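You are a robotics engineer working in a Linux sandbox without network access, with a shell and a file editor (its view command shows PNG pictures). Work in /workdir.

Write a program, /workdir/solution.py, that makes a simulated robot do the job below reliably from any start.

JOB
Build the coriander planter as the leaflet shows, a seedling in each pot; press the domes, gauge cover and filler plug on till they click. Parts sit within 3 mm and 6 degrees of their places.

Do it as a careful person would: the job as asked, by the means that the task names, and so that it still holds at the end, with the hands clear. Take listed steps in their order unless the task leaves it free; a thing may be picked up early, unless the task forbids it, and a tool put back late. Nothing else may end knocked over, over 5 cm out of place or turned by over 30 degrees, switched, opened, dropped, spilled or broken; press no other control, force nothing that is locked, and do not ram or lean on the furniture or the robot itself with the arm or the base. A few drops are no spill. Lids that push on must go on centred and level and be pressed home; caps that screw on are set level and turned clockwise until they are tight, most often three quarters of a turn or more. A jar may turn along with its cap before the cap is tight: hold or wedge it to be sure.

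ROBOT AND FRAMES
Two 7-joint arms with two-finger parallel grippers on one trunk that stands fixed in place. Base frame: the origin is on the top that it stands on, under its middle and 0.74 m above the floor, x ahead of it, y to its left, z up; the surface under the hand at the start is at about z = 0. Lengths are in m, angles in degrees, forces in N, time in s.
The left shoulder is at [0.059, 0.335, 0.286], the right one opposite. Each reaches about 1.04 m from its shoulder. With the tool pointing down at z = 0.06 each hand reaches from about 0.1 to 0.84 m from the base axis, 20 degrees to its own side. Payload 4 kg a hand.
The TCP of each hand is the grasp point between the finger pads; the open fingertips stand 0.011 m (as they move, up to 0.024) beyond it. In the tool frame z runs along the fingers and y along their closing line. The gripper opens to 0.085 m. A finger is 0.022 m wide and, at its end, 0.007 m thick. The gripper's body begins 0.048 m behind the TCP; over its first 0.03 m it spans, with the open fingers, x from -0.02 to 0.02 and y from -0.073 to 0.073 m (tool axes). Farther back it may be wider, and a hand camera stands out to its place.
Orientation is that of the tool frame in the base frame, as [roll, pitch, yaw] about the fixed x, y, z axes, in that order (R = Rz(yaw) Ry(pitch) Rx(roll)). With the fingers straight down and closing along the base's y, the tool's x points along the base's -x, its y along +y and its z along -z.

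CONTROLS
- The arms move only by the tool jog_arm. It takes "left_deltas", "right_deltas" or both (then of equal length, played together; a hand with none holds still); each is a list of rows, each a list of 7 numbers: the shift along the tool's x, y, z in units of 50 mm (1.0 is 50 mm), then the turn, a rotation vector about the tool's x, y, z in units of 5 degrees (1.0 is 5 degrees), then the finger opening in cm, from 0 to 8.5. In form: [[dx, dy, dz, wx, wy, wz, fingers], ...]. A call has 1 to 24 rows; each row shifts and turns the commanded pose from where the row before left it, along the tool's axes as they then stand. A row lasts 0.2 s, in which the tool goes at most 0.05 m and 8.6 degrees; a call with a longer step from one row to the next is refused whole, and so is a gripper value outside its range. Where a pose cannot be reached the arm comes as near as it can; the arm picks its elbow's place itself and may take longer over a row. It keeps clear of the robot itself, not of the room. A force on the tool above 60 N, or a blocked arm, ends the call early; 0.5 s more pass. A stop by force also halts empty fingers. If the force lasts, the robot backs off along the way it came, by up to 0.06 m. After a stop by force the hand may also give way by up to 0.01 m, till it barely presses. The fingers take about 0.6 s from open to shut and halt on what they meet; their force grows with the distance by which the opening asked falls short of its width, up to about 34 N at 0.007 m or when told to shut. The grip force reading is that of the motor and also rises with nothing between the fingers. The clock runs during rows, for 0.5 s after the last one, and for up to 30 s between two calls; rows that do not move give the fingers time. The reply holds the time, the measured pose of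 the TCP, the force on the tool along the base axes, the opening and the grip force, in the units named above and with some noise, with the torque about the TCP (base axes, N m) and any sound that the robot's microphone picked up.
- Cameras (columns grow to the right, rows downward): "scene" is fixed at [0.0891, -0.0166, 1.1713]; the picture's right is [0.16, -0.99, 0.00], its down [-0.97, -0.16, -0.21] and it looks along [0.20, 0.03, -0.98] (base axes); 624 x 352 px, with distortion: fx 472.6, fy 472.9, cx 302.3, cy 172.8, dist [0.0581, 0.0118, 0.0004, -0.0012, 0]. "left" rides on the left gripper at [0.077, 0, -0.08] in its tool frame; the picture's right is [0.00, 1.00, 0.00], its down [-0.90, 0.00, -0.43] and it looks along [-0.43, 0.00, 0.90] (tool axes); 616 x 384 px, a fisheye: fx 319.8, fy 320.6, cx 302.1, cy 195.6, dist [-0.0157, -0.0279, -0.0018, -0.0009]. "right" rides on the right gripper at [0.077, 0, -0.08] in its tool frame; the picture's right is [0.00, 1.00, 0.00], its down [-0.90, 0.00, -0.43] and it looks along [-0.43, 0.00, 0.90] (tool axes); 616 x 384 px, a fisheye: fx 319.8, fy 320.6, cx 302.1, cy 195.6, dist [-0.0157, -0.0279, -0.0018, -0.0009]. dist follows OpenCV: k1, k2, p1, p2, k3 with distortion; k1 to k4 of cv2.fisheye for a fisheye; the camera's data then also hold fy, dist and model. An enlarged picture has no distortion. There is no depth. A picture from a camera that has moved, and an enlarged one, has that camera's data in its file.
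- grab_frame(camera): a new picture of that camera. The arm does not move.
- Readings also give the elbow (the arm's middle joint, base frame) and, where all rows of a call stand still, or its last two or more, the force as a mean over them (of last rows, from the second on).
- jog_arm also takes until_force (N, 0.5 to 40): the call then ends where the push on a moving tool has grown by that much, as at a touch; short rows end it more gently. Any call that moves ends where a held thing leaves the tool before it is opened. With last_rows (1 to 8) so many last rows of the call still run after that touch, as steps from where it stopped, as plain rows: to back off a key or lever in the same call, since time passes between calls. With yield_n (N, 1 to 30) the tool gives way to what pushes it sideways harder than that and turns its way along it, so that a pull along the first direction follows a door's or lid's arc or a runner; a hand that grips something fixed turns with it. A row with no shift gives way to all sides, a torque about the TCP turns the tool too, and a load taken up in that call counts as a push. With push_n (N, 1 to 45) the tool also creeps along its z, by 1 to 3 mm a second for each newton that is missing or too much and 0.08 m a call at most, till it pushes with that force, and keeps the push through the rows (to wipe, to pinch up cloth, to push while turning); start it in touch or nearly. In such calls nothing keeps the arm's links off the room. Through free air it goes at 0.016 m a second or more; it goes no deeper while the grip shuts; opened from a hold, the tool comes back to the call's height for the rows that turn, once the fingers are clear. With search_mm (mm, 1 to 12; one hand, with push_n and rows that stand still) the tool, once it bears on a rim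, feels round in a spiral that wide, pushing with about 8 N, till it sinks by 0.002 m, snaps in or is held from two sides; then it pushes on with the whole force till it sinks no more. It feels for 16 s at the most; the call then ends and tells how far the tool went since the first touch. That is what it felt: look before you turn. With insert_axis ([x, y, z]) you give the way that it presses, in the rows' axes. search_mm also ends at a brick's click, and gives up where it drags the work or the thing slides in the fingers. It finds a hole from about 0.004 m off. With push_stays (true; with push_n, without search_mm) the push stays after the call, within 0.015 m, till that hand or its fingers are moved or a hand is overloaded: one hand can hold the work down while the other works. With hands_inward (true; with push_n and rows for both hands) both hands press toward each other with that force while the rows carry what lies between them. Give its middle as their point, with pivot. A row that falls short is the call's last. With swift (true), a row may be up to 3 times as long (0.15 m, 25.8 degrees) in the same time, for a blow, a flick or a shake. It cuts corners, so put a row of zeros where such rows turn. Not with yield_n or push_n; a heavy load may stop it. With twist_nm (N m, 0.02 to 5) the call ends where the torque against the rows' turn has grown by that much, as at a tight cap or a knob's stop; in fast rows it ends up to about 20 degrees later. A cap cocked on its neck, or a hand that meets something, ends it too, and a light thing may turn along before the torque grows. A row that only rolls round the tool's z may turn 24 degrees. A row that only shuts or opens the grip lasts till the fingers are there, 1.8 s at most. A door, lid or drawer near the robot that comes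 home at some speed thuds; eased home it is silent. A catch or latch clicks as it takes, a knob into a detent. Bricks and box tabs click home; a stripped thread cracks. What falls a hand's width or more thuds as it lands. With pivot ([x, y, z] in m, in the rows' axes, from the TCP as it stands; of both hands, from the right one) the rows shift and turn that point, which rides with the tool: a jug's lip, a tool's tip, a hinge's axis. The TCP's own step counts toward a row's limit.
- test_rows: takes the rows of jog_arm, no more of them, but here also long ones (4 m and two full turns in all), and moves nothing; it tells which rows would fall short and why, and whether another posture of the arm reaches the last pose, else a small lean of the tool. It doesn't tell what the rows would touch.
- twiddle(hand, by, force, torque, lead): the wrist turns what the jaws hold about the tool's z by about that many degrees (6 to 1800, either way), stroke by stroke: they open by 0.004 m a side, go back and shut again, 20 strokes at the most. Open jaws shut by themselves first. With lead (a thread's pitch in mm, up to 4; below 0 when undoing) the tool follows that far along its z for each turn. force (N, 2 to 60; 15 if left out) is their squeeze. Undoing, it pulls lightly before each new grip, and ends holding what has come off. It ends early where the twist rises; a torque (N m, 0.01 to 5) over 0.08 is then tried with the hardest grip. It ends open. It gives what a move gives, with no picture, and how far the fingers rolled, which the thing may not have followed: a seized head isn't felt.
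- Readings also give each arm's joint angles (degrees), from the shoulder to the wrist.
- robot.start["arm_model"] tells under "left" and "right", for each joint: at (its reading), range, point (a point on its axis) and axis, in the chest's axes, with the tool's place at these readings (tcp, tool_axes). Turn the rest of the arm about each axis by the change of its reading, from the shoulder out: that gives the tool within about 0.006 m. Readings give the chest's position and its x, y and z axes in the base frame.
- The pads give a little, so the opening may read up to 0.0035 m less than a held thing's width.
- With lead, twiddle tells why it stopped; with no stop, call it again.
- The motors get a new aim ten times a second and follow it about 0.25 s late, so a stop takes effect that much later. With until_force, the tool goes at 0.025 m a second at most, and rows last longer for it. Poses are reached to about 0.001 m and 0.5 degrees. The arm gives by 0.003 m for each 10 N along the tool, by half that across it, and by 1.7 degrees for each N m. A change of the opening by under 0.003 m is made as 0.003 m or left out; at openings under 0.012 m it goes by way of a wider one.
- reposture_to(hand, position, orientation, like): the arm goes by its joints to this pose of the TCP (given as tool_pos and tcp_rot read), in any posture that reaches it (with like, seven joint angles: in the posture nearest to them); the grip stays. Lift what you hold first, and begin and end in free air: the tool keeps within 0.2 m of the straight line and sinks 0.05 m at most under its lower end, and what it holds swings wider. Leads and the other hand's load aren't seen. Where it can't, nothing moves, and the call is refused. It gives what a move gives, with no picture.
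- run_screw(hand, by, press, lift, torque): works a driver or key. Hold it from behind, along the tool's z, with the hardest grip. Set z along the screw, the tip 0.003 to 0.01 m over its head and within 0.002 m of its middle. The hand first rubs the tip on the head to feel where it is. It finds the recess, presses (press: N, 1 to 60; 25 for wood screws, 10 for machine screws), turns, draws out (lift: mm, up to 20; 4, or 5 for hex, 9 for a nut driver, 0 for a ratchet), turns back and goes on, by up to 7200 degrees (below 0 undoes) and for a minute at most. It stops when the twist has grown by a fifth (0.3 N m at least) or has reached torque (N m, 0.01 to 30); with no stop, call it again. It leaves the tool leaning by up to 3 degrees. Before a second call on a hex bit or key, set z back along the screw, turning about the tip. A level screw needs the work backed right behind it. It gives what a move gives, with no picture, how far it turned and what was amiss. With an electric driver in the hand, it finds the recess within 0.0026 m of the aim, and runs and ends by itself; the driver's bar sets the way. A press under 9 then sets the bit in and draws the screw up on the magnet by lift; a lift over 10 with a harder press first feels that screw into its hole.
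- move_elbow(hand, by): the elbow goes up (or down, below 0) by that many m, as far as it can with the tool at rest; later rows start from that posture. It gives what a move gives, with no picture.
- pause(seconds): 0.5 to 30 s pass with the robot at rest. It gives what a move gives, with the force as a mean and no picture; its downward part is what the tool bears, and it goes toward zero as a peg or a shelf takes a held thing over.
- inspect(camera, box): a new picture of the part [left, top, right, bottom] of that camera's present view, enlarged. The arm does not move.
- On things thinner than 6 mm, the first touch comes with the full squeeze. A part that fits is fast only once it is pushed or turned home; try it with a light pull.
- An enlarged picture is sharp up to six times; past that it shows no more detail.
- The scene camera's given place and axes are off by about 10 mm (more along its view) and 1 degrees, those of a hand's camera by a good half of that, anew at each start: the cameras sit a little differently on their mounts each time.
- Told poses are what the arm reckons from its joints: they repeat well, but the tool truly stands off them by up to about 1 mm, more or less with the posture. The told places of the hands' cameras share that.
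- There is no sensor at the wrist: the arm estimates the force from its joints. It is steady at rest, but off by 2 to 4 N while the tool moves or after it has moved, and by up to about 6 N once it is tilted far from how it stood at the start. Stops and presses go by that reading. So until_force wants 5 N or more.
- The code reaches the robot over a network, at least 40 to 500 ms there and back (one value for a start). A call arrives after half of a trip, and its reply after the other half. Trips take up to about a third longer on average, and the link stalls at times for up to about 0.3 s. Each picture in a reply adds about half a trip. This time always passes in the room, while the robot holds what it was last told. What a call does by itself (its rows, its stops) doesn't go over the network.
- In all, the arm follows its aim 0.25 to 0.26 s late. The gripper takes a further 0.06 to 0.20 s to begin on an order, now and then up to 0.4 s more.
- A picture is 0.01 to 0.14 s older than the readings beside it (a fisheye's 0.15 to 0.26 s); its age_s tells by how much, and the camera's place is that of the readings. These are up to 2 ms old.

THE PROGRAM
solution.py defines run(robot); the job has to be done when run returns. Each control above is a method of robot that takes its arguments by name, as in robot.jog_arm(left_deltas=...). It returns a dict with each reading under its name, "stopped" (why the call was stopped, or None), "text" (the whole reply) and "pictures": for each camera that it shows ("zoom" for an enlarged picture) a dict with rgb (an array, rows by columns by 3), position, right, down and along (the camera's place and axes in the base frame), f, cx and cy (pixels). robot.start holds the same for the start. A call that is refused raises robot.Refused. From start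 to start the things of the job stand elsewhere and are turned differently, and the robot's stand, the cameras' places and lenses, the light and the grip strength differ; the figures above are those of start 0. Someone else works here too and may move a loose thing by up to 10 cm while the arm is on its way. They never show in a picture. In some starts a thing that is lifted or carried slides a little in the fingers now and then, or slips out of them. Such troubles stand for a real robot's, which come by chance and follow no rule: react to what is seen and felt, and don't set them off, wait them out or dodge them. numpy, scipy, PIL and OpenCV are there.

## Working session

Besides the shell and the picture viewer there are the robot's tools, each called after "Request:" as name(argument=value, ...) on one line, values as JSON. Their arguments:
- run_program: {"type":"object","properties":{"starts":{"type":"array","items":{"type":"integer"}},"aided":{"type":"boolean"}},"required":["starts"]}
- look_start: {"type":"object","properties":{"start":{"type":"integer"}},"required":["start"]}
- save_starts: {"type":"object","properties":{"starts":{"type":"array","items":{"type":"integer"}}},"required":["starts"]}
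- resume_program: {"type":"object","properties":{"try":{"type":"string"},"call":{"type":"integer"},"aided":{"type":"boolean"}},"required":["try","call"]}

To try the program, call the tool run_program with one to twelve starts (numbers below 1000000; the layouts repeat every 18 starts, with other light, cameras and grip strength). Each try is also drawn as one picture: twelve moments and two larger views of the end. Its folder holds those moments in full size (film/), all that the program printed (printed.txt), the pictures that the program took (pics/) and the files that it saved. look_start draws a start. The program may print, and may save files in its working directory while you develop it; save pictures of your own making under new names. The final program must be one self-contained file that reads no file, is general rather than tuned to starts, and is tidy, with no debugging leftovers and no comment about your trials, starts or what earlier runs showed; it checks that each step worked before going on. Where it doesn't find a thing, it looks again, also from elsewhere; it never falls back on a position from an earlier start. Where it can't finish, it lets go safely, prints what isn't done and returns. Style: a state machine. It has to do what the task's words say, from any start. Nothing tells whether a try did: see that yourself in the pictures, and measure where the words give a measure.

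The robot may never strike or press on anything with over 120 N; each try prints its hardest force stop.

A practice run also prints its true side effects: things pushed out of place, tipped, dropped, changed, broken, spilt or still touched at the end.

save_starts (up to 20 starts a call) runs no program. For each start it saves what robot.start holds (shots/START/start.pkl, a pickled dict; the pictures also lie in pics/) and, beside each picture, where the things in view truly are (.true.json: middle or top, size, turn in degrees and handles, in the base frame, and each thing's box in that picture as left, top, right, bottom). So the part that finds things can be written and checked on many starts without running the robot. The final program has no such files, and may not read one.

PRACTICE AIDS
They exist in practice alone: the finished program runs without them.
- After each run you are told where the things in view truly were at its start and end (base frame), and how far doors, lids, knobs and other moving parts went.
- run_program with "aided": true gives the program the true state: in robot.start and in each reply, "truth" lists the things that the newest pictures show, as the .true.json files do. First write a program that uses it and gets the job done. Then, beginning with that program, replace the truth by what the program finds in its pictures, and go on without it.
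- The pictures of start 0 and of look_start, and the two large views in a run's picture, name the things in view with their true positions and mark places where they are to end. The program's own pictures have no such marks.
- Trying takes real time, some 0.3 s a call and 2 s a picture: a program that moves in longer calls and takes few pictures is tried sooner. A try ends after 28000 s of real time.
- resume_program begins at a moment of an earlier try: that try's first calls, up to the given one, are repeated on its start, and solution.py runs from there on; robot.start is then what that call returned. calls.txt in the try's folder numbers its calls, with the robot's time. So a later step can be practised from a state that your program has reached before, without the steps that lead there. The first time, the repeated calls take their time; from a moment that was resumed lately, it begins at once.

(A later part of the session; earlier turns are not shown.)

```bash
cd /workdir && ls && wc -l src/*.py *.py && cat src/a_geom.py src/b_kin.py src/c_shapes.py
```

```text
S.py
build.py
cal1.py
cal5.pkl
dims.py
explore1.py
fake.py
kin0.py
lib0.py
m1.py
m2.py
m3.py
m4.py
mont.py
off.py
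ov.py
pics
room.py
runs
shots
solution.py
src
start0
t1.py
t2.py
t3.py
t4.py
t5.py
t6.py
t7.py
tmp
x_survey.py
    91 src/a_geom.py
    91 src/b_kin.py
   117 src/c_shapes.py
   142 src/d_kinds.py
   253 src/e_vision.py
    83 src/e_x_find.py
   279 src/f_arm.py
  1056 S.py
     6 build.py
    33 cal1.py
    19 dims.py
    19 explore1.py
    28 fake.py
    29 kin0.py
    69 lib0.py
    27 m1.py
    23 m2.py
    20 m3.py
    10 m4.py
    16 mont.py
    95 off.py
    33 ov.py
    18 room.py
  1056 solution.py
     9 t1.py
     8 t2.py
    23 t3.py
    10 t4.py
    29 t5.py
    38 t6.py
    11 t7.py
    24 x_survey.py
  3765 total
"""Builds the coriander planter of the leaflet with two arms and their hand cameras."""
from dataclasses import dataclass, field
from functools import lru_cache

import cv2
import numpy as np
from scipy.spatial.transform import Rotation

HANDS = ("left", "right")
EX, EY, UP = np.eye(3)
MM = 0.001


# ---------------------------------------------------------------- geometry

def unit(v):
    v = np.asarray(v, float)
    return v / np.maximum(np.linalg.norm(v, axis=-1, keepdims=True), 1e-12)


def turn(axis, degrees):
    """Rotation matrices about one axis, for one angle or an array of them."""
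    x, y, z = axis
    k = np.array([[0, -z, y], [z, 0, -x], [-y, x, 0]])
    a = np.radians(degrees)[..., None, None]
    return np.eye(3) + np.sin(a) * k + (1 - np.cos(a)) * (k @ k)


def from_rotvec(w):
    return Rotation.from_rotvec(w).as_matrix()


def to_rotvec(R):
    return Rotation.from_matrix(R).as_rotvec()


def angle_between(a, b):
    return float(np.degrees(np.arccos(np.clip(unit(a) @ unit(b), -1, 1))))


def heading(degrees):
    a = np.radians(degrees)
    return np.stack([np.cos(a), np.sin(a), 0 * a], -1)


def frame_about(axis):
    """A rotation whose third column is the axis."""
    x = unit(np.cross(EY if abs(axis[1]) < 0.9 else EX, axis))
    return np.stack([x, np.cross(axis, x), axis], 1)


def tool_down(yaw):
    """Fingers straight down; the camera, which rides on the tool's +x, looks toward the heading."""
    return turn(UP, yaw) @ np.diag([-1.0, 1.0, -1.0])


@dataclass
class Pose:
    p: np.ndarray
    R: np.ndarray

    def __matmul__(self, other):
        return Pose(self.p + self.R @ other.p, self.R @ other.R)

    def inverse(self):
        return Pose(-self.R.T @ self.p, self.R.T)

    def apply(self, points):
        return np.asarray(points, float) @ self.R.T + self.p

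    def local(self, points):
        return (np.asarray(points, float) - self.p) @ self.R

    def shifted(self, by):
        return Pose(self.p + by, self.R)

    def nudged(self, step):
        """Moved by a shift and a rotation vector, both in its own axes."""
        return self @ Pose(np.asarray(step[:3], float), from_rotvec(step[3:6]))

    @property
    def axis(self):
        return self.R[:, 2]


def between(a, b, step, degrees):
    """Poses from a (left out) to b on a straight line, no farther apart than step and degrees."""
    w = to_rotvec(a.R.T @ b.R)
    n = int(max(1, np.ceil(np.linalg.norm(b.p - a.p) / step), np.ceil(np.degrees(np.linalg.norm(w)) / degrees)))
    return [Pose(a.p + (b.p - a.p) * i / n, a.R @ from_rotvec(w * i / n)) for i in range(1, n + 1)]


# ---------------------------------------------------------------- kinematics

def zyz(R):
    """Both sets of z-y-z angles of a stack of rotations, in degrees: shape (..., 2, 3)."""
    a = np.degrees(np.arctan2(R[..., 1, 2], R[..., 0, 2]))
    b = np.degrees(np.arccos(np.clip(R[..., 2, 2], -1, 1)))
    c = np.degrees(np.arctan2(R[..., 2, 1], -R[..., 2, 0]))
    return np.stack([np.stack([a, b, c], -1), np.stack([a + 180, -b, c + 180], -1)], -2)


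class Chain:
    """One arm's joints, from the model that the robot tells."""

    def __init__(self, start, hand):
        model = start["arm_model"][hand]
        chest = Pose(np.array(start["chest position"]), np.array(start["chest axes"]).T)
        self.limits = np.array(model["range"])
        self.axes = unit(np.array(model["axis"]) @ chest.R.T)
        self.points = chest.apply(model["point"])
        self.tool = chest @ Pose(np.array(model["tcp"]), Rotation.from_matrix(np.array(model["tool_axes"]).T).as_matrix())
        p, R, axes, points = self.forward(-np.array(model["at"]))
        self.tool, self.axes, self.points = Pose(p, R), axes, points
        self.signs = np.sign(axes[:, 1] + axes[:, 2])
        self.shoulder = np.array([*points[0, :2], points[1, 2]])
        self.upper, self.fore, self.hand = np.diff([points[1, 2], points[3, 2], points[5, 2], p[2]])

    def forward(self, q):
        """TCP, tool axes, joint axes and joint points for one posture or a stack of them."""
        q = np.asarray(q, float)
        R = np.broadcast_to(np.eye(3), q.shape[:-1] + (3, 3))
        t = np.zeros(q.shape[:-1] + (3,))
        axes, points = [], []
        for i, (axis, point) in enumerate(zip(self.axes, self.points)):
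            axes.append(R @ axis)
            points.append(R @ point + t)
            R = R @ turn(axis, q[..., i])
            t = points[-1] - R @ point
        return R @ self.tool.p + t, R @ self.tool.R, np.stack(axes, -2), np.stack(points, -2)

    def pose(self, q):
        return Pose(*self.forward(q)[:2])

    def margin(self, q):
        """Degrees left to the nearest joint limit."""
        return np.minimum(q - self.limits[:, 0], self.limits[:, 1] - q).min(-1)

    def settle(self, q, p, R, rounds=3):
        """The nearest postures that reach the poses, as the arm itself would take them, and how far they miss."""
        q = np.array(q, float)
        for _ in range(rounds):
            at, axes_at, axes, points = self.forward(q)
            D = R @ np.swapaxes(axes_at, -1, -2)
            w = 0.5 * np.stack([D[..., 2, 1] - D[..., 1, 2], D[..., 0, 2] - D[..., 2, 0], D[..., 1, 0] - D[..., 0, 1]], -1)
            miss = np.concatenate([p - at, w], -1)
            J = np.concatenate([np.cross(axes, at[..., None, :] - points), axes], -1)
            step = J @ np.linalg.solve(np.swapaxes(J, -1, -2) @ J + 1e-5 * np.eye(6), miss[..., None])
            q += np.clip(np.degrees(step[..., 0]), -25, 25)
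        return q, np.linalg.norm(miss * [1, 1, 1, 0.2, 0.2, 0.2], axis=-1)

    def follow(self, q, poses):
        """Postures along a line of poses from one posture or a stack, and whether each follows it smoothly."""
        q = np.array(q, float)
        path, good = [], np.ones(q.shape[:-1], bool)
        for pose in poses:
            new, miss = self.settle(q, pose.p, pose.R)
            good &= (miss < 0.001) & (np.abs(new - q).max(-1) < 22)
            path.append(new)
            q = new
        return np.stack(path, -2), good

    def postures(self, p, R, swivels=np.arange(-90, 91, 15.0)):
        """Rough postures for a stack of poses, shape (poses, choices, 7); NaN where out of reach."""
        line = p - self.hand * R[..., 2] - self.shoulder
        d = np.linalg.norm(line, axis=-1)[:, None, None]
        n = unit(line)[:, None]
        along = (self.upper ** 2 - self.fore ** 2 + d ** 2) / (2 * d)
        off = np.sqrt(np.maximum(self.upper ** 2 - along ** 2, 1e-9))
        up = unit(UP - n * n[..., 2:] + 1e-6)
        s = np.radians(swivels)[:, None]
        upper = unit(along * n + off * (np.cos(s) * up + np.sin(s) * np.cross(n, up)))
        fore = unit(line[:, None] - self.upper * upper)
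        hinge = unit(np.cross(upper, fore))
        q = np.zeros((len(p), len(swivels), 2, 2, 7))
        q[..., :3] = zyz(np.stack([np.cross(hinge, upper), hinge, upper], -1))[:, :, :, None]
        q[..., 3] = np.degrees(np.arccos(np.clip((upper * fore).sum(-1), -1, 1)))[:, :, None, None]
        q[..., 4:] = zyz(np.stack([np.cross(hinge, fore), hinge, fore], -2) @ (R @ self.tool.R.T)[:, None])[:, :, None]
        q = (q * self.signs + 180) % 360 - 180
        q[np.abs(along[:, 0, 0]) >= self.upper] = np.nan
        return q.reshape(len(p), -1, 7)



# ---------------------------------------------------------------- solids

@dataclass
class Solid:
    """A box (radius 0) or a cylinder about its z (no half sizes in x and y)."""
    pose: Pose
    half: np.ndarray
    radius: float = 0.0

    def moved(self, pose):
        return Solid(pose @ self.pose, self.half, self.radius)

    def grown(self, by):
        return Solid(self.pose, self.half + by * (UP if self.radius else np.ones(3)), self.radius and self.radius + by)

    def distance(self, points):
        q = np.abs(self.pose.local(points)) - self.half
        across = np.hypot(*np.maximum(q[:, :2], 0).T) + np.minimum(q[:, :2].max(1), 0) - self.radius
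        return np.hypot(np.maximum(across, 0), np.maximum(q[:, 2], 0)) + np.minimum(np.maximum(across, q[:, 2]), 0)

    def hides(self, points, eye):
        """Which of the points it hides from the eye."""
        a = self.pose.local(points)
        d = self.pose.local(eye) - a + 1e-12
        bound = np.sign(d) * (self.half + self.radius * (EX + EY))
        enter, leave = ((-bound - a) / d).max(1), ((bound - a) / d).min(1)
        if self.radius:
            dd, ad, aa = ((u[:, :2] * v[:, :2]).sum(1) for u, v in ((d, d), (a, d), (a, a)))
            root = np.sqrt(np.maximum(ad ** 2 - dd * (aa - self.radius ** 2), 0))
            enter, leave = np.maximum(enter, (-ad - root) / dd), np.minimum(leave, (-ad + root) / dd)
        return np.minimum(leave, 1) > np.maximum(enter, 0)


def box(x, y, z):
    """A box from its three spans in mm."""
    spans = np.array([x, y, z]) * MM
    return Solid(Pose(spans.mean(1), np.eye(3)), np.abs(np.diff(spans)[:, 0]) / 2)


def rod(a, b, radius):
    a, b = np.asarray(a, float), np.asarray(b, float)
    return Solid(Pose((a + b) / 2, frame_about(unit(b - a))), UP * np.linalg.norm(b - a) / 2, radius)


def peg(x, y, z, radius):
    """An upright cylinder, in mm."""
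    return rod(np.array([x, y, z[0]]) * MM, np.array([x, y, z[1]]) * MM, radius * MM)


def clearance(solids, balls, limit=0.05):
    """Least room between the solids and each stack of balls (x, y, z, radius), up to the limit."""
    flat = balls.reshape(-1, 4)
    centres, radii = np.ascontiguousarray(flat[:, :3]), flat[:, 3]
    squares, room = (centres ** 2).sum(1), np.full(len(flat), limit)
    for solid in solids:
        p, reach = solid.pose.p, np.linalg.norm(solid.half) + solid.radius + limit
        near = np.flatnonzero(squares - 2 * (centres @ p) + p @ p < (reach + radii) ** 2)
        if len(near):
            room[near] = np.minimum(room[near], solid.distance(centres[near]) - radii[near])
    return room.reshape(balls.shape[:-1]).min(-1)


def hidden(solids, points, eye):
    return np.any([np.zeros(len(points), bool)] + [solid.hides(points, eye) for solid in solids], 0)


def carried(balls, p, R):
    """Balls given in a frame, for one pose of that frame or a stack."""
    centres = balls[:, :3] @ np.swapaxes(R, -1, -2) + p[..., None, :]
    return np.concatenate([centres, np.broadcast_to(balls[:, 3:], centres.shape[:-1] + (1,))], -1)


def filled(solid, most=0.02):
    """Balls that fill a solid; flat ones are filled with balls no farther apart than the given spacing."""
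    size = solid.half + solid.radius * (EX + EY)
    r = size.min()
    if solid.radius > r:
        centres = [(solid.radius - r) * heading(a) for a in range(0, 360, 30)]
    else:
        counts = np.ceil(2 * (size - r) / max(1.5 * r, most)).astype(int) + 1
        centres = np.stack(np.meshgrid(*[np.linspace(r - s, s - r, n) for s, n in zip(size, counts)]), -1).reshape(-1, 3)
    return np.c_[solid.pose.apply(centres), np.full(len(centres), r)]


# ---------------------------------------------------------------- the hand

def fingertip(gap):
    """How far the fingertips stand beyond the TCP."""
    return np.sqrt(0.0575 ** 2 - (gap / 2 - 0.0055) ** 2) - 0.033


def finger_solids(gap):
    g, tip = gap / MM / 2, fingertip(gap) / MM
    low = (58 + g / 7, -61 - g * g / 75)
    links = [((g + 3.75, tip - 3.75), (g + 3.75, tip - 34), 3.75, 11), ((g + 8, tip - 13), (g + 8, tip - 40), 6, 11),
             ((g + 7, tip - 44), (g + 25.5, tip - 48.5), 6.5, 14), ((g + 25.5, tip - 48.5), low, 6.5, 14),
             ((13, -75), (g + 7, tip - 44), 6.5, 19.5), (low, (31, -81), 7, 14)]
    solids = []
    for side in (1, -1):
        for a, b, thick, wide in links:
            a, b = (np.array([0, side * y, z]) * MM for y, z in (a, b))
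            along = unit(b - a)
            half = np.array([wide * MM, thick * MM, np.linalg.norm(b - a) / 2 + thick * MM])
            solids.append(Solid(Pose((a + b) / 2, np.stack([EX, np.cross(along, EX), along], 1)), half))
    return solids + [box((-20, 20), (-24, 24), (-78, -48))]


PALM = np.array([(0, -20, -88, 24), (0, 20, -88, 24), (-16, 0, -88, 22), (16, 0, -88, 22), (0, 0, -118, 42), (0, 0, -150, 42),
                 (0, 0, -185, 42), (-38, 0, -94, 22), (-38, 0, -110, 22), (81, 0, -98, 24), (55, 0, -115, 20),
                 (56, -24, -151, 27), (56, 0, -151, 27), (56, 24, -151, 27)]) * MM


def hand_balls(gap):
    corners = [(x, side * (gap / 2 + y), fingertip(gap), 0) for x in (-0.011, 0.011) for y in (0, 0.0075) for side in (1, -1)]
    return np.vstack([filled(solid, 0.008 if solid.half[1] < 0.005 else 0.016) for solid in finger_solids(gap)] + [corners, PALM])
```

```bash
cd /workdir && cat src/d_kinds.py src/e_vision.py
```

```text
# ---------------------------------------------------------------- the things of the job

def circle(x, y, z, radius, count=72):
    """Points of a level circle, from mm."""
    return (np.array([x, y, z]) + radius * heading(np.arange(count) * 360 / count)) * MM


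def corners(solid):
    return solid.pose.apply(np.stack(np.meshgrid(*[(-h, h) for h in solid.half]), -1).reshape(-1, 3))


@dataclass
class Piece:
    """A convex piece whose outline shows in pictures; or an opening, of which one side or both show."""
    points: np.ndarray
    colour: str = ""
    opening: bool = False
    side: int = 0


@dataclass(eq=False)
class Kind:
    """A shape in its own frame: the origin is the middle of its foot and z is its axis."""
    name: str
    pieces: list
    solids: list
    opaque: list
    skin: np.ndarray = None

    def __post_init__(self):
        self.round = self.skin is not None
        self.height = max(piece.points[:, 2].max() for piece in self.pieces)
        self.balls = np.vstack([filled(solid) for solid in self.solids])


def lathed(name, profiles, openings=(), clear=(), extra=()):
    """A round part, from the (height, radius) profile in mm of each of its coloured pieces."""
    pieces = [Piece(np.vstack([circle(0, 0, h, r) for h, r in profile]), colour) for colour, profile in profiles]
    pieces += [Piece(circle(0, 0, h, r), opening=True) for h, r in openings]
    solids = [peg(0, 0, (profile[0][0], profile[-1][0]), max(r for _, r in profile)) for _, profile in profiles]
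    opaque = [peg(0, 0, (h0 + 0.3, h1 - 0.3), min(r0, r1) - 0.3) for i, (_, profile) in enumerate(profiles) if i not in clear
              for (h0, r0), (h1, r1) in zip(profile, profile[1:])]
    skin = [circle(0, 0, h, r, 24) for _, profile in profiles for a, b in zip(profile, profile[1:])
            for h, r in np.linspace(a, b, int(b[0] - a[0]) // 6 + 2)]
    return Kind(name, pieces, solids + list(extra), opaque + [solid.grown(-0.004) for solid in extra], np.vstack(skin))


WICK = lathed("wick", [("orange", [(0, 5), (1, 6), (35, 6), (36, 5)])])
FLOAT = lathed("float", [("white", [(0, 6), (2, 7.5), (75, 7.5)]), ("red", [(75, 7.5), (107, 7.5), (110, 5.5)])])
PLUG = lathed("filler plug", [("green", [(0, 8.7), (2, 10), (10, 10)]), ("green", [(10, 15), (21, 15), (24.5, 12.8)])])
COVER = lathed("gauge cover", [("milky", [(0, 14.8), (46, 14.4)]), ("blue", [(46, 14.4), (48, 14.3), (52, 12)])], clear=[0])
POT = lathed("pot", [("black", [(0, 17.7), (35.5, 21.5)]), ("black", [(35.5, 28), (39.5, 28)]),
                     ("black", [(39.5, 23.4), (49, 23.4), (51, 22.4)])], openings=[(51, 20.3)])
SEEDLING = lathed("seedling", [("brown", [(0, 12), (3, 13.5), (45, 17.7), (57, 17.2)])], extra=[peg(0, 0, (66, 97), 20)])
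DOME = lathed("dome", [("milky", [(0, 28.4), (4, 28.4)]), ("milky", [(4, 26.9), (67, 26.1), (74, 24), (77.5, 17)])], clear=[0, 1])

NEEDED = {WICK: 4, FLOAT: 1, PLUG: 1, COVER: 1, POT: 4, SEEDLING: 4, DOME: 4}
STATIONS = (-126, -60, 6, 72)
GAUGE, FILLER = (136, 24), (136, -24)


def make_deck():
    plate, handle, collar = box((-170, 170), (-55, 55), (8, 12)), box((-40, 40), (40, 50), (12, 32)), peg(*GAUGE, (12, 22), 11.5)
    pieces = [Piece(corners(box((-170, 170), (-55, 55), (10.4, 12))), "white"), Piece(corners(handle.grown(-0.0006)), "white")]
    for x, y, r in [(u, 0, 22.65) for u in STATIONS] + [(*FILLER, 10.2)]:
        pieces += [Piece(circle(x, y, z, r), "white", True, side) for z, side in ((12, 1), (10.4, -1))]
    pieces.append(Piece(circle(*GAUGE, 21.8, 8.75), opening=True))
    return Kind("deck", pieces, [plate, handle, collar, box((-164, 164), (-49, 49), (0, 8))], [handle.grown(-0.001)])


def make_tank():
    def rim(x, y, z):
        return np.vstack([circle(i * (x - 6), j * (y - 6), z, 6, 24) for i in (1, -1) for j in (1, -1)])

    walls = [box((-170, 170), (50 * s, 55 * s), (0, 68)) for s in (1, -1)] + [box((165 * s, 170 * s), (-55, 55), (0, 68)) for s in (1, -1)]
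    pieces = [Piece(np.vstack([rim(169.3, 54.3, 0), rim(169.7, 54.7, 66.7)]), "teal"), Piece(rim(165.5, 50.6, 65.5), opening=True, side=1)]
    pieces += [Piece(circle(u, 0, 17, 7.4), opening=True) for u in STATIONS]
    solids = walls + [box((-165, 165), (-50, 50), (0, 4))] + [peg(u, 0, (4, 17), 10) for u in STATIONS]
    return Kind("tank", pieces, solids, [wall.grown(-0.0015).moved(Pose(-0.0015 * UP, np.eye(3))) for wall in walls])


DECK, TANK = make_deck(), make_tank()
SLAB = box((-170, 170), (-420, 420), (0, 12))
BOARD = Kind("board", [Piece(corners(SLAB), "grey")], [SLAB], [])


@dataclass(eq=False)
class Thing:
    kind: Kind
    pose: Pose
    fitted: bool = False

    @property
    def middle(self):
        return self.pose.apply(UP * self.kind.height / 2)

    def solids(self):
        return [solid.moved(self.pose) for solid in self.kind.solids]


# ---------------------------------------------------------------- the workplace

TABLE = box((-2000, 2000), (-2000, 2000), (-100, 0))
POST = [peg(0, 0, (0, 80), 46), box((-117, 68), (-32, 32), (70, 112)), rod((-0.015, 0, 0.11), (-0.165, 0.01, 0.72), 0.025)]
UNSEEN = [box((0, 2000), (-2000, 2000), (0, 130)), box((620, 2000), (-2000, 2000), (0, 280)),
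          box((680, 2000), (-2000, 2000), (0, 2000)), box((-2000, 2000), (-2000, -585), (0, 2000))]

# These stand in the board's frame.
WALLS = [box((370, 2000), (-2000, 2000), (0, 2000)), box((-2000, 2000), (-2000, -600), (0, 2000))]
LEAFLET = [box((-60, 0), (-227, 203), (0, 315)).moved(Pose(np.array([0.188, 0, 0]), turn(EY, 29.5) @ turn(UP, 180) @ turn(EX, 0))),
           box((185, 372), (-237, 213), (0, 10))]
HOLDERS = [peg(x, -325, (12, 24), 10.5) for x in (-125, -44, 38, 119)] + [peg(-90, -385, (12, 32), 12.5)]


@dataclass
class Scene:
    """What is known to be on the table."""
    board: Thing = None
    tank: Thing = None
    deck: Thing = None
    parts: list = field(default_factory=list)

    def furniture(self):
        if self.board is None:
            return UNSEEN + POST
        return [TABLE] + POST + [solid.moved(self.board.pose) for solid in [SLAB] + WALLS + LEAFLET + HOLDERS]

    def solids(self, without=()):
        things = [thing for thing in [self.tank, self.deck] + self.parts if thing is not None and thing not in without]
        return self.furniture() + [solid for thing in things for solid in thing.solids()]

    def ground(self, points):
        """The height of what a part would rest on at each of the points."""
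        z = np.zeros(points.shape[:-1])
        for thing, top in ((self.board, 0.012), (self.tank, 0.004), (self.deck, 0.012)):
            if thing is not None:
                local = thing.pose.local(points)
                inside = (np.abs(local[..., :2]) < thing.kind.pieces[0].points.max(0)[:2]).all(-1)
                z[inside] = thing.pose.p[2] + top
        return z


# ---------------------------------------------------------------- seeing

# For each colour: weights of log red, green and blue, scaled so that a clear edge against the surroundings makes a step of 1.
CUES = {"orange": (2.5, -2, -0.5), "red": (1.5, -1.5, 0), "green": (-1.2, 2.4, -1.2), "blue": (-2, 0, 2), "teal": (-2, 1, 1),
        "brown": (2.5, -3, -0.5), "black": (-0.7, -0.7, -0.7), "white": (0.8, 0.8, 0.8), "milky": (1, -2, 7), "grey": (5, -8, 3), "": (0, 0, 0)}


def camera_pose(picture):
    axes = np.stack([picture["right"], picture["down"], picture["along"]], 1)
    return Pose(np.array(picture["position"], float), Rotation.from_matrix(axes).as_matrix())


def sample(image, uv):
    return cv2.remap(image, np.ascontiguousarray(uv, np.float32), None, cv2.INTER_LINEAR)


class View:
    """An enlarged picture of a hand's camera, with the solids that stood in its way."""

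    def __init__(self, picture, arm, blockers):
        self.arm, self.blockers = arm, blockers
        self.told, self.f = camera_pose(picture), picture["f"]
        self.centre = np.array([picture["cx"], picture["cy"]], np.float32)
        self.image = cv2.GaussianBlur(picture["rgb"].astype(np.float32), (0, 0), 0.8) + 10
        self.size = np.array(self.image.shape[1::-1])

    @property
    def camera(self):
        return self.told.nudged(self.arm.correction)

    def pixels(self, local):
        return local[..., :2] * (self.f / np.maximum(local[..., 2:], 0.01)) + self.centre

    def project(self, points):
        return self.pixels(self.camera.local(points))

    def frames(self, points, border=0):
        uv = self.project(points)
        return ((uv > border) & (uv < self.size - 1 - border)).all(-1)

    def normals(self, points, tangents):
        along = unit(self.project(points + tangents * MM) - self.project(points))
        return np.stack([along[:, 1], -along[:, 0]], 1)

    def free_ground(self, solids, height=0.035, step=8):
        """A mask of where the picture shows the level plane at that height."""
        camera = self.camera
        uv = np.stack(np.meshgrid(*[(np.arange(n // step) + 0.5) * step for n in self.size]), -1)
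        rays = np.dstack([(uv - self.centre) / self.f, np.ones(uv.shape[:2])]) @ camera.R.T
        ground = camera.p + rays * ((height - camera.p[2]) / np.minimum(rays[..., 2:], -0.05))
        free = ~hidden(self.blockers + solids, ground.reshape(-1, 3), camera.p).reshape(uv.shape[:2])
        return cv2.resize(np.float32(free), tuple(self.size))

    def cue(self, colour, blur):
        return cv2.GaussianBlur(np.log(self.image) @ np.float32(CUES[colour]), (0, 0), blur)

    def stands_out(self, colour, free, points):
        """Which of the points lie in or beside a small patch of the colour."""
        scale = self.f / self.camera.p[2]
        patches = cv2.morphologyEx(self.cue(colour, 0.003 * scale), cv2.MORPH_TOPHAT, np.ones((int(0.08 * scale),) * 2))
        return sample(cv2.dilate(patches * free, np.ones((int(0.015 * scale),) * 2)), self.project(points)) > 0.6

    def slopes(self, colour, blur, free):
        """Where the colour's cue falls off, each edge as a vector no longer than 1; and where the view is free."""
        slope = np.dstack(np.gradient(self.cue(colour, blur))[::-1]) * np.float32(-2.5 * blur)
        slope /= np.sqrt((slope ** 2).sum(-1, keepdims=True) + 0.3)
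        return np.dstack([slope * free[..., None], free])


def outline(kind, eye, count):
    """About so many points of the outline that an eye sees, their tangents and their pieces' numbers, in the kind's frame."""
    view = frame_about(unit(UP * kind.height / 2 - eye))
    loops = []
    for piece in kind.pieces:
        seen = (piece.points - eye) @ view
        order = cv2.convexHull(np.float32(1000 * seen[:, :2] / np.maximum(seen[:, 2:], 0.01)), returnPoints=False)[:, 0]
        loops.append(piece.points[np.append(order, order[0])[::-1 if piece.opening else 1]])
    runs = [np.append(0, np.cumsum(np.linalg.norm(np.diff(loop, axis=0), axis=1))) for loop in loops]
    spacing = sum(run[-1] for run in runs) / count
    found = []
    for i, (piece, loop, run) in enumerate(zip(kind.pieces, loops, runs)):
        n = int(max(run[-1] / spacing, count / 20, 4))
        at = (np.arange(n) + 0.5) * run[-1] / n
        j = np.searchsorted(run, at) - 1
        tangents = unit(loop[j + 1] - loop[j])
        points = loop[j] + tangents * (at - run[j])[:, None]
        keep = piece.side * (np.cross(tangents, UP) * (eye - points)).sum(1) >= 0
        found.append((points[keep], tangents[keep], np.full(keep.sum(), i)))
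    points, tangents, pieces = map(np.concatenate, zip(*found))
    keep = ~hidden(kind.opaque, points, eye)
    return points[keep], tangents[keep], pieces[keep]


@dataclass
class Edges:
    """The edges that a view shows near a thing's outline."""
    view: View
    points: np.ndarray
    normals: np.ndarray
    found: np.ndarray
    offset: np.ndarray
    strength: np.ndarray
    colour: np.ndarray
    scale: float


def find_edges(view, thing, window, solids, count=120):
    """Looks across the thing's outline, this far to both sides, for the clearest edge."""
    eye = view.camera.p
    points, tangents, pieces = outline(thing.kind, thing.pose.local(eye), count)
    placed = thing.pose.apply(points)
    scale = view.f / np.linalg.norm(thing.middle - eye)
    reach = max(window * scale, 3.0)
    keep = view.frames(placed, reach / 2 + 3) & ~hidden(view.blockers + solids, placed, eye)
    if keep.sum() < 8:
        return None
    uv, normals = view.project(placed[keep]), view.normals(placed[keep], tangents[keep] @ thing.pose.R.T)
    step = max(reach / 14, 0.5)
    across = np.arange(-int(reach / step) - 2, int(reach / step) + 3) * step
    lines = uv[:, None] + across[:, None] * normals[:, None]
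    aside = normals[:, None, ::-1] * (1, -1) * np.clip(0.0007 * scale, 1.2, 2.5)
    values = np.mean([sample(view.image, np.clip(lines + k * aside, 0, view.size - 1)) for k in range(-2, 3)], 0)
    drop = (values[:, :-4] - values[:, 4:]) / values.mean(1, keepdims=True)
    cues = np.array([CUES[piece.colour] for piece in thing.kind.pieces])[pieces[keep]]
    signed = (drop * cues[:, None]).sum(-1)
    plain = np.linalg.norm(drop, axis=-1)
    across = across[2:-2]
    merit = plain * (1 + np.tanh(4 * signed) * 0.6) * np.exp(-0.5 * (across / reach) ** 2)
    rows, best = np.arange(len(uv)), np.clip(merit.argmax(1), 1, len(across) - 2)
    a, b, c = (plain[rows, best + k] for k in (-1, 0, 1))
    offset = across[best] + step * np.clip(0.5 * (a - c) / np.minimum(a - 2 * b + c, -1e-6), -1, 1)
    colour = np.where(cues.any(1), signed[rows, best], np.nan)
    return Edges(view, points[keep], normals, uv + offset[:, None] * normals, offset, b, colour, scale)


@dataclass
class Guess:
    """A thing's pose, with how far it may be off: three shifts (mm) and three turns (degrees) along a frame's axes."""
    thing: Thing
    frame: Pose
    spread: tuple

    def moved(self, step):
        return self.frame.nudged(step) @ self.frame.inverse() @ self.thing.pose


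def refine(guesses, views, windows, solids=(), calibrating=None):
    """Moves the guesses onto the edges in the views, through ever narrower windows (mm); may also correct an arm's camera."""
    spread = np.array([guess.spread for guess in guesses] + [(8, 8, 8, 1, 1, 1)] * bool(calibrating)) * np.repeat([MM, np.pi / 180], 3)
    free, x = np.flatnonzero(spread), np.zeros(spread.shape)
    if calibrating:
        x[-1] = calibrating.correction

    def misses(x):
        poses = [guess.moved(step) for guess, step in zip(guesses, x)]
        cameras = {view: view.told.nudged(x[-1]) for view in views} if calibrating else fixed
        return np.concatenate([((e.view.pixels(cameras[e.view].local(poses[i].apply(e.points))) - e.found) * e.normals).sum(1) for i, e in seen])

    fixed = {view: view.camera for view in views}
    for window in windows:
        seen = [(i, find_edges(view, Thing(guess.thing.kind, guess.moved(x[i])), window * MM, list(solids)))
                for i, guess in enumerate(guesses) for view in views]
        seen = [(i, e) for i, e in seen if e]
        if not seen:
            break
        width = np.concatenate([np.full(len(e.offset), max(window * MM * e.scale / 5, 0.6)) for _, e in seen])
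        trust = np.concatenate([np.minimum(e.strength / 0.08, 1) ** 2 for _, e in seen]) / width ** 2 / 8
        miss = misses(x)
        J = np.stack([misses(x + 1e-5 * (np.arange(x.size) == k).reshape(x.shape)) - miss for k in free], 1) / 1e-5
        prior, change = 1 / spread.flat[free] ** 2, np.zeros(len(free))
        for soft in (4, 2, 1, 1, 1):
            weight = trust / (1 + ((miss + J @ change) / (width * soft)) ** 2) ** 2
            change = -np.linalg.solve((J.T * weight) @ J + np.diag(prior), (J.T * weight) @ miss + prior * x.flat[free])
        x.flat[free] += change
        if calibrating:
            calibrating.correction = x[-1].copy()
    return [Thing(guess.thing.kind, guess.moved(step)) for guess, step in zip(guesses, x)]


def support(thing, views, solids=(), coloured=True):
    """The share of the thing's outline that the views show, and how many views' worth of it lay open to them."""
    hits = []
    for e in filter(None, (find_edges(view, thing, 3 * MM, list(solids)) for view in views)):
        close = np.abs(e.offset) < max(0.7 * MM * e.scale, 1.2)
        hit = close * np.clip(e.strength / 0.03 - 0.5, 0, 1)
        hits.append(hit * np.where(np.isnan(e.colour) | (not coloured), 1, np.clip(0.25 + e.colour * 4, 0, 1)))
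    hits = np.concatenate(hits + [np.zeros(10)])
    return hits.mean(), len(hits) / 100


def search(kind, views, spots, step, bearings, count):
    """Likely poses of a kind over a grid of spots, best first; views come with their masks of free ground."""
    colours = np.array([piece.colour for piece in kind.pieces])
    likely = np.full(spots.shape[:2], not kind.round)
    for view, free in views if kind.round else []:
        likely |= view.stands_out(colours[colours != ""][-1], free, spots + UP * min(kind.height * 0.8, 0.09))
        likely |= view.stands_out(colours[colours != ""][-1], free, spots + UP * 0.015)
    cells = np.argwhere(likely)
    tiles = cells // 20 @ (1000, 1)
    total, seen = np.zeros((2, len(cells), len(bearings)), np.float32)
    for view, free in views:
        camera = view.camera
        slopes = {colour: view.slopes(colour, 0.55 * step * view.f / camera.p[2], free) for colour in set(colours) - {""}}
        shown = view.frames(spots[likely], -30)
        for tile in np.unique(tiles[shown]):
            chosen = np.flatnonzero(shown & (tiles == tile))
            places = spots[tuple(cells[chosen].T)]
            middle, local = places.mean(0), np.float32(camera.local(places))
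            outlines = [rough_outline(posed(kind, middle + UP * height, R), camera.p) for R, height in bearings]
            points, tangents, pieces = map(np.concatenate, zip(*outlines))
            owners = np.repeat(np.eye(len(bearings), dtype=np.float32), [len(one[0]) for one in outlines], 0)
            for colour, image in slopes.items():
                own = colours[pieces] == colour
                if own.any():
                    normals = np.float32(view.normals(points[own], tangents[own]))
                    values = sample(image, view.pixels(local[:, None] + np.float32((points[own] - middle) @ camera.R)))
                    total[chosen] += (values[..., 0] * normals[:, 0] + values[..., 1] * normals[:, 1]) @ owners[own]
                    seen[chosen] += values[..., 2] @ owners[own]
    score, best = total / (np.maximum(seen, 40) + 10), np.zeros(likely.shape, np.float32)
    best[likely] = score.max(1)
    peaks = np.flatnonzero(((best >= cv2.dilate(best, np.ones((7, 7)))) & (best > 0.2))[likely])
    peaks = peaks[np.argsort(-best[likely][peaks])][:count]
    return [posed(kind, spots[tuple(cells[i])] + UP * bearings[k][1], bearings[k][0]) for i, k in zip(peaks, score[peaks].argmax(1))]


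def grid(low, high, step, ground):
    spots = np.stack(np.meshgrid(*[np.arange(a, b, step) for a, b in zip(low[:2], high[:2])], [0.0], indexing="ij"), -1)[:, :, 0]
    spots[..., 2] = ground(spots)
    return spots


def posed(kind, middle, R):
    return Thing(kind, Pose(middle - R[:, 2] * kind.height / 2, R))


@lru_cache(maxsize=None)
def stock_outline(kind, slope, remove, round_about):
    eye = turn(UP, round_about) @ turn(EY, slope) @ UP * 1.3 ** remove + UP * kind.height / 2
    return outline(kind, eye, 48 if kind.round else 120)


def rough_outline(thing, eye):
    """The outline in the base frame, taken from a stock of outlines for similar views."""
    kind, pose = thing.kind, thing.pose
    x, y, z = pose.local(eye) - UP * kind.height / 2
    slope, about = np.degrees(np.arctan2(np.hypot(x, y), z)), np.degrees(np.arctan2(y, x))
    remove = round(np.log(np.sqrt(x * x + y * y + z * z)) / np.log(1.3))
    if kind.round:
        pose, about = Pose(pose.p, pose.R @ turn(UP, about)), 0
    points, tangents, pieces = stock_outline(kind, round(slope / 6) * 6, remove, round(about / 30) * 30)
    return pose.apply(points), tangents @ pose.R.T, pieces
```

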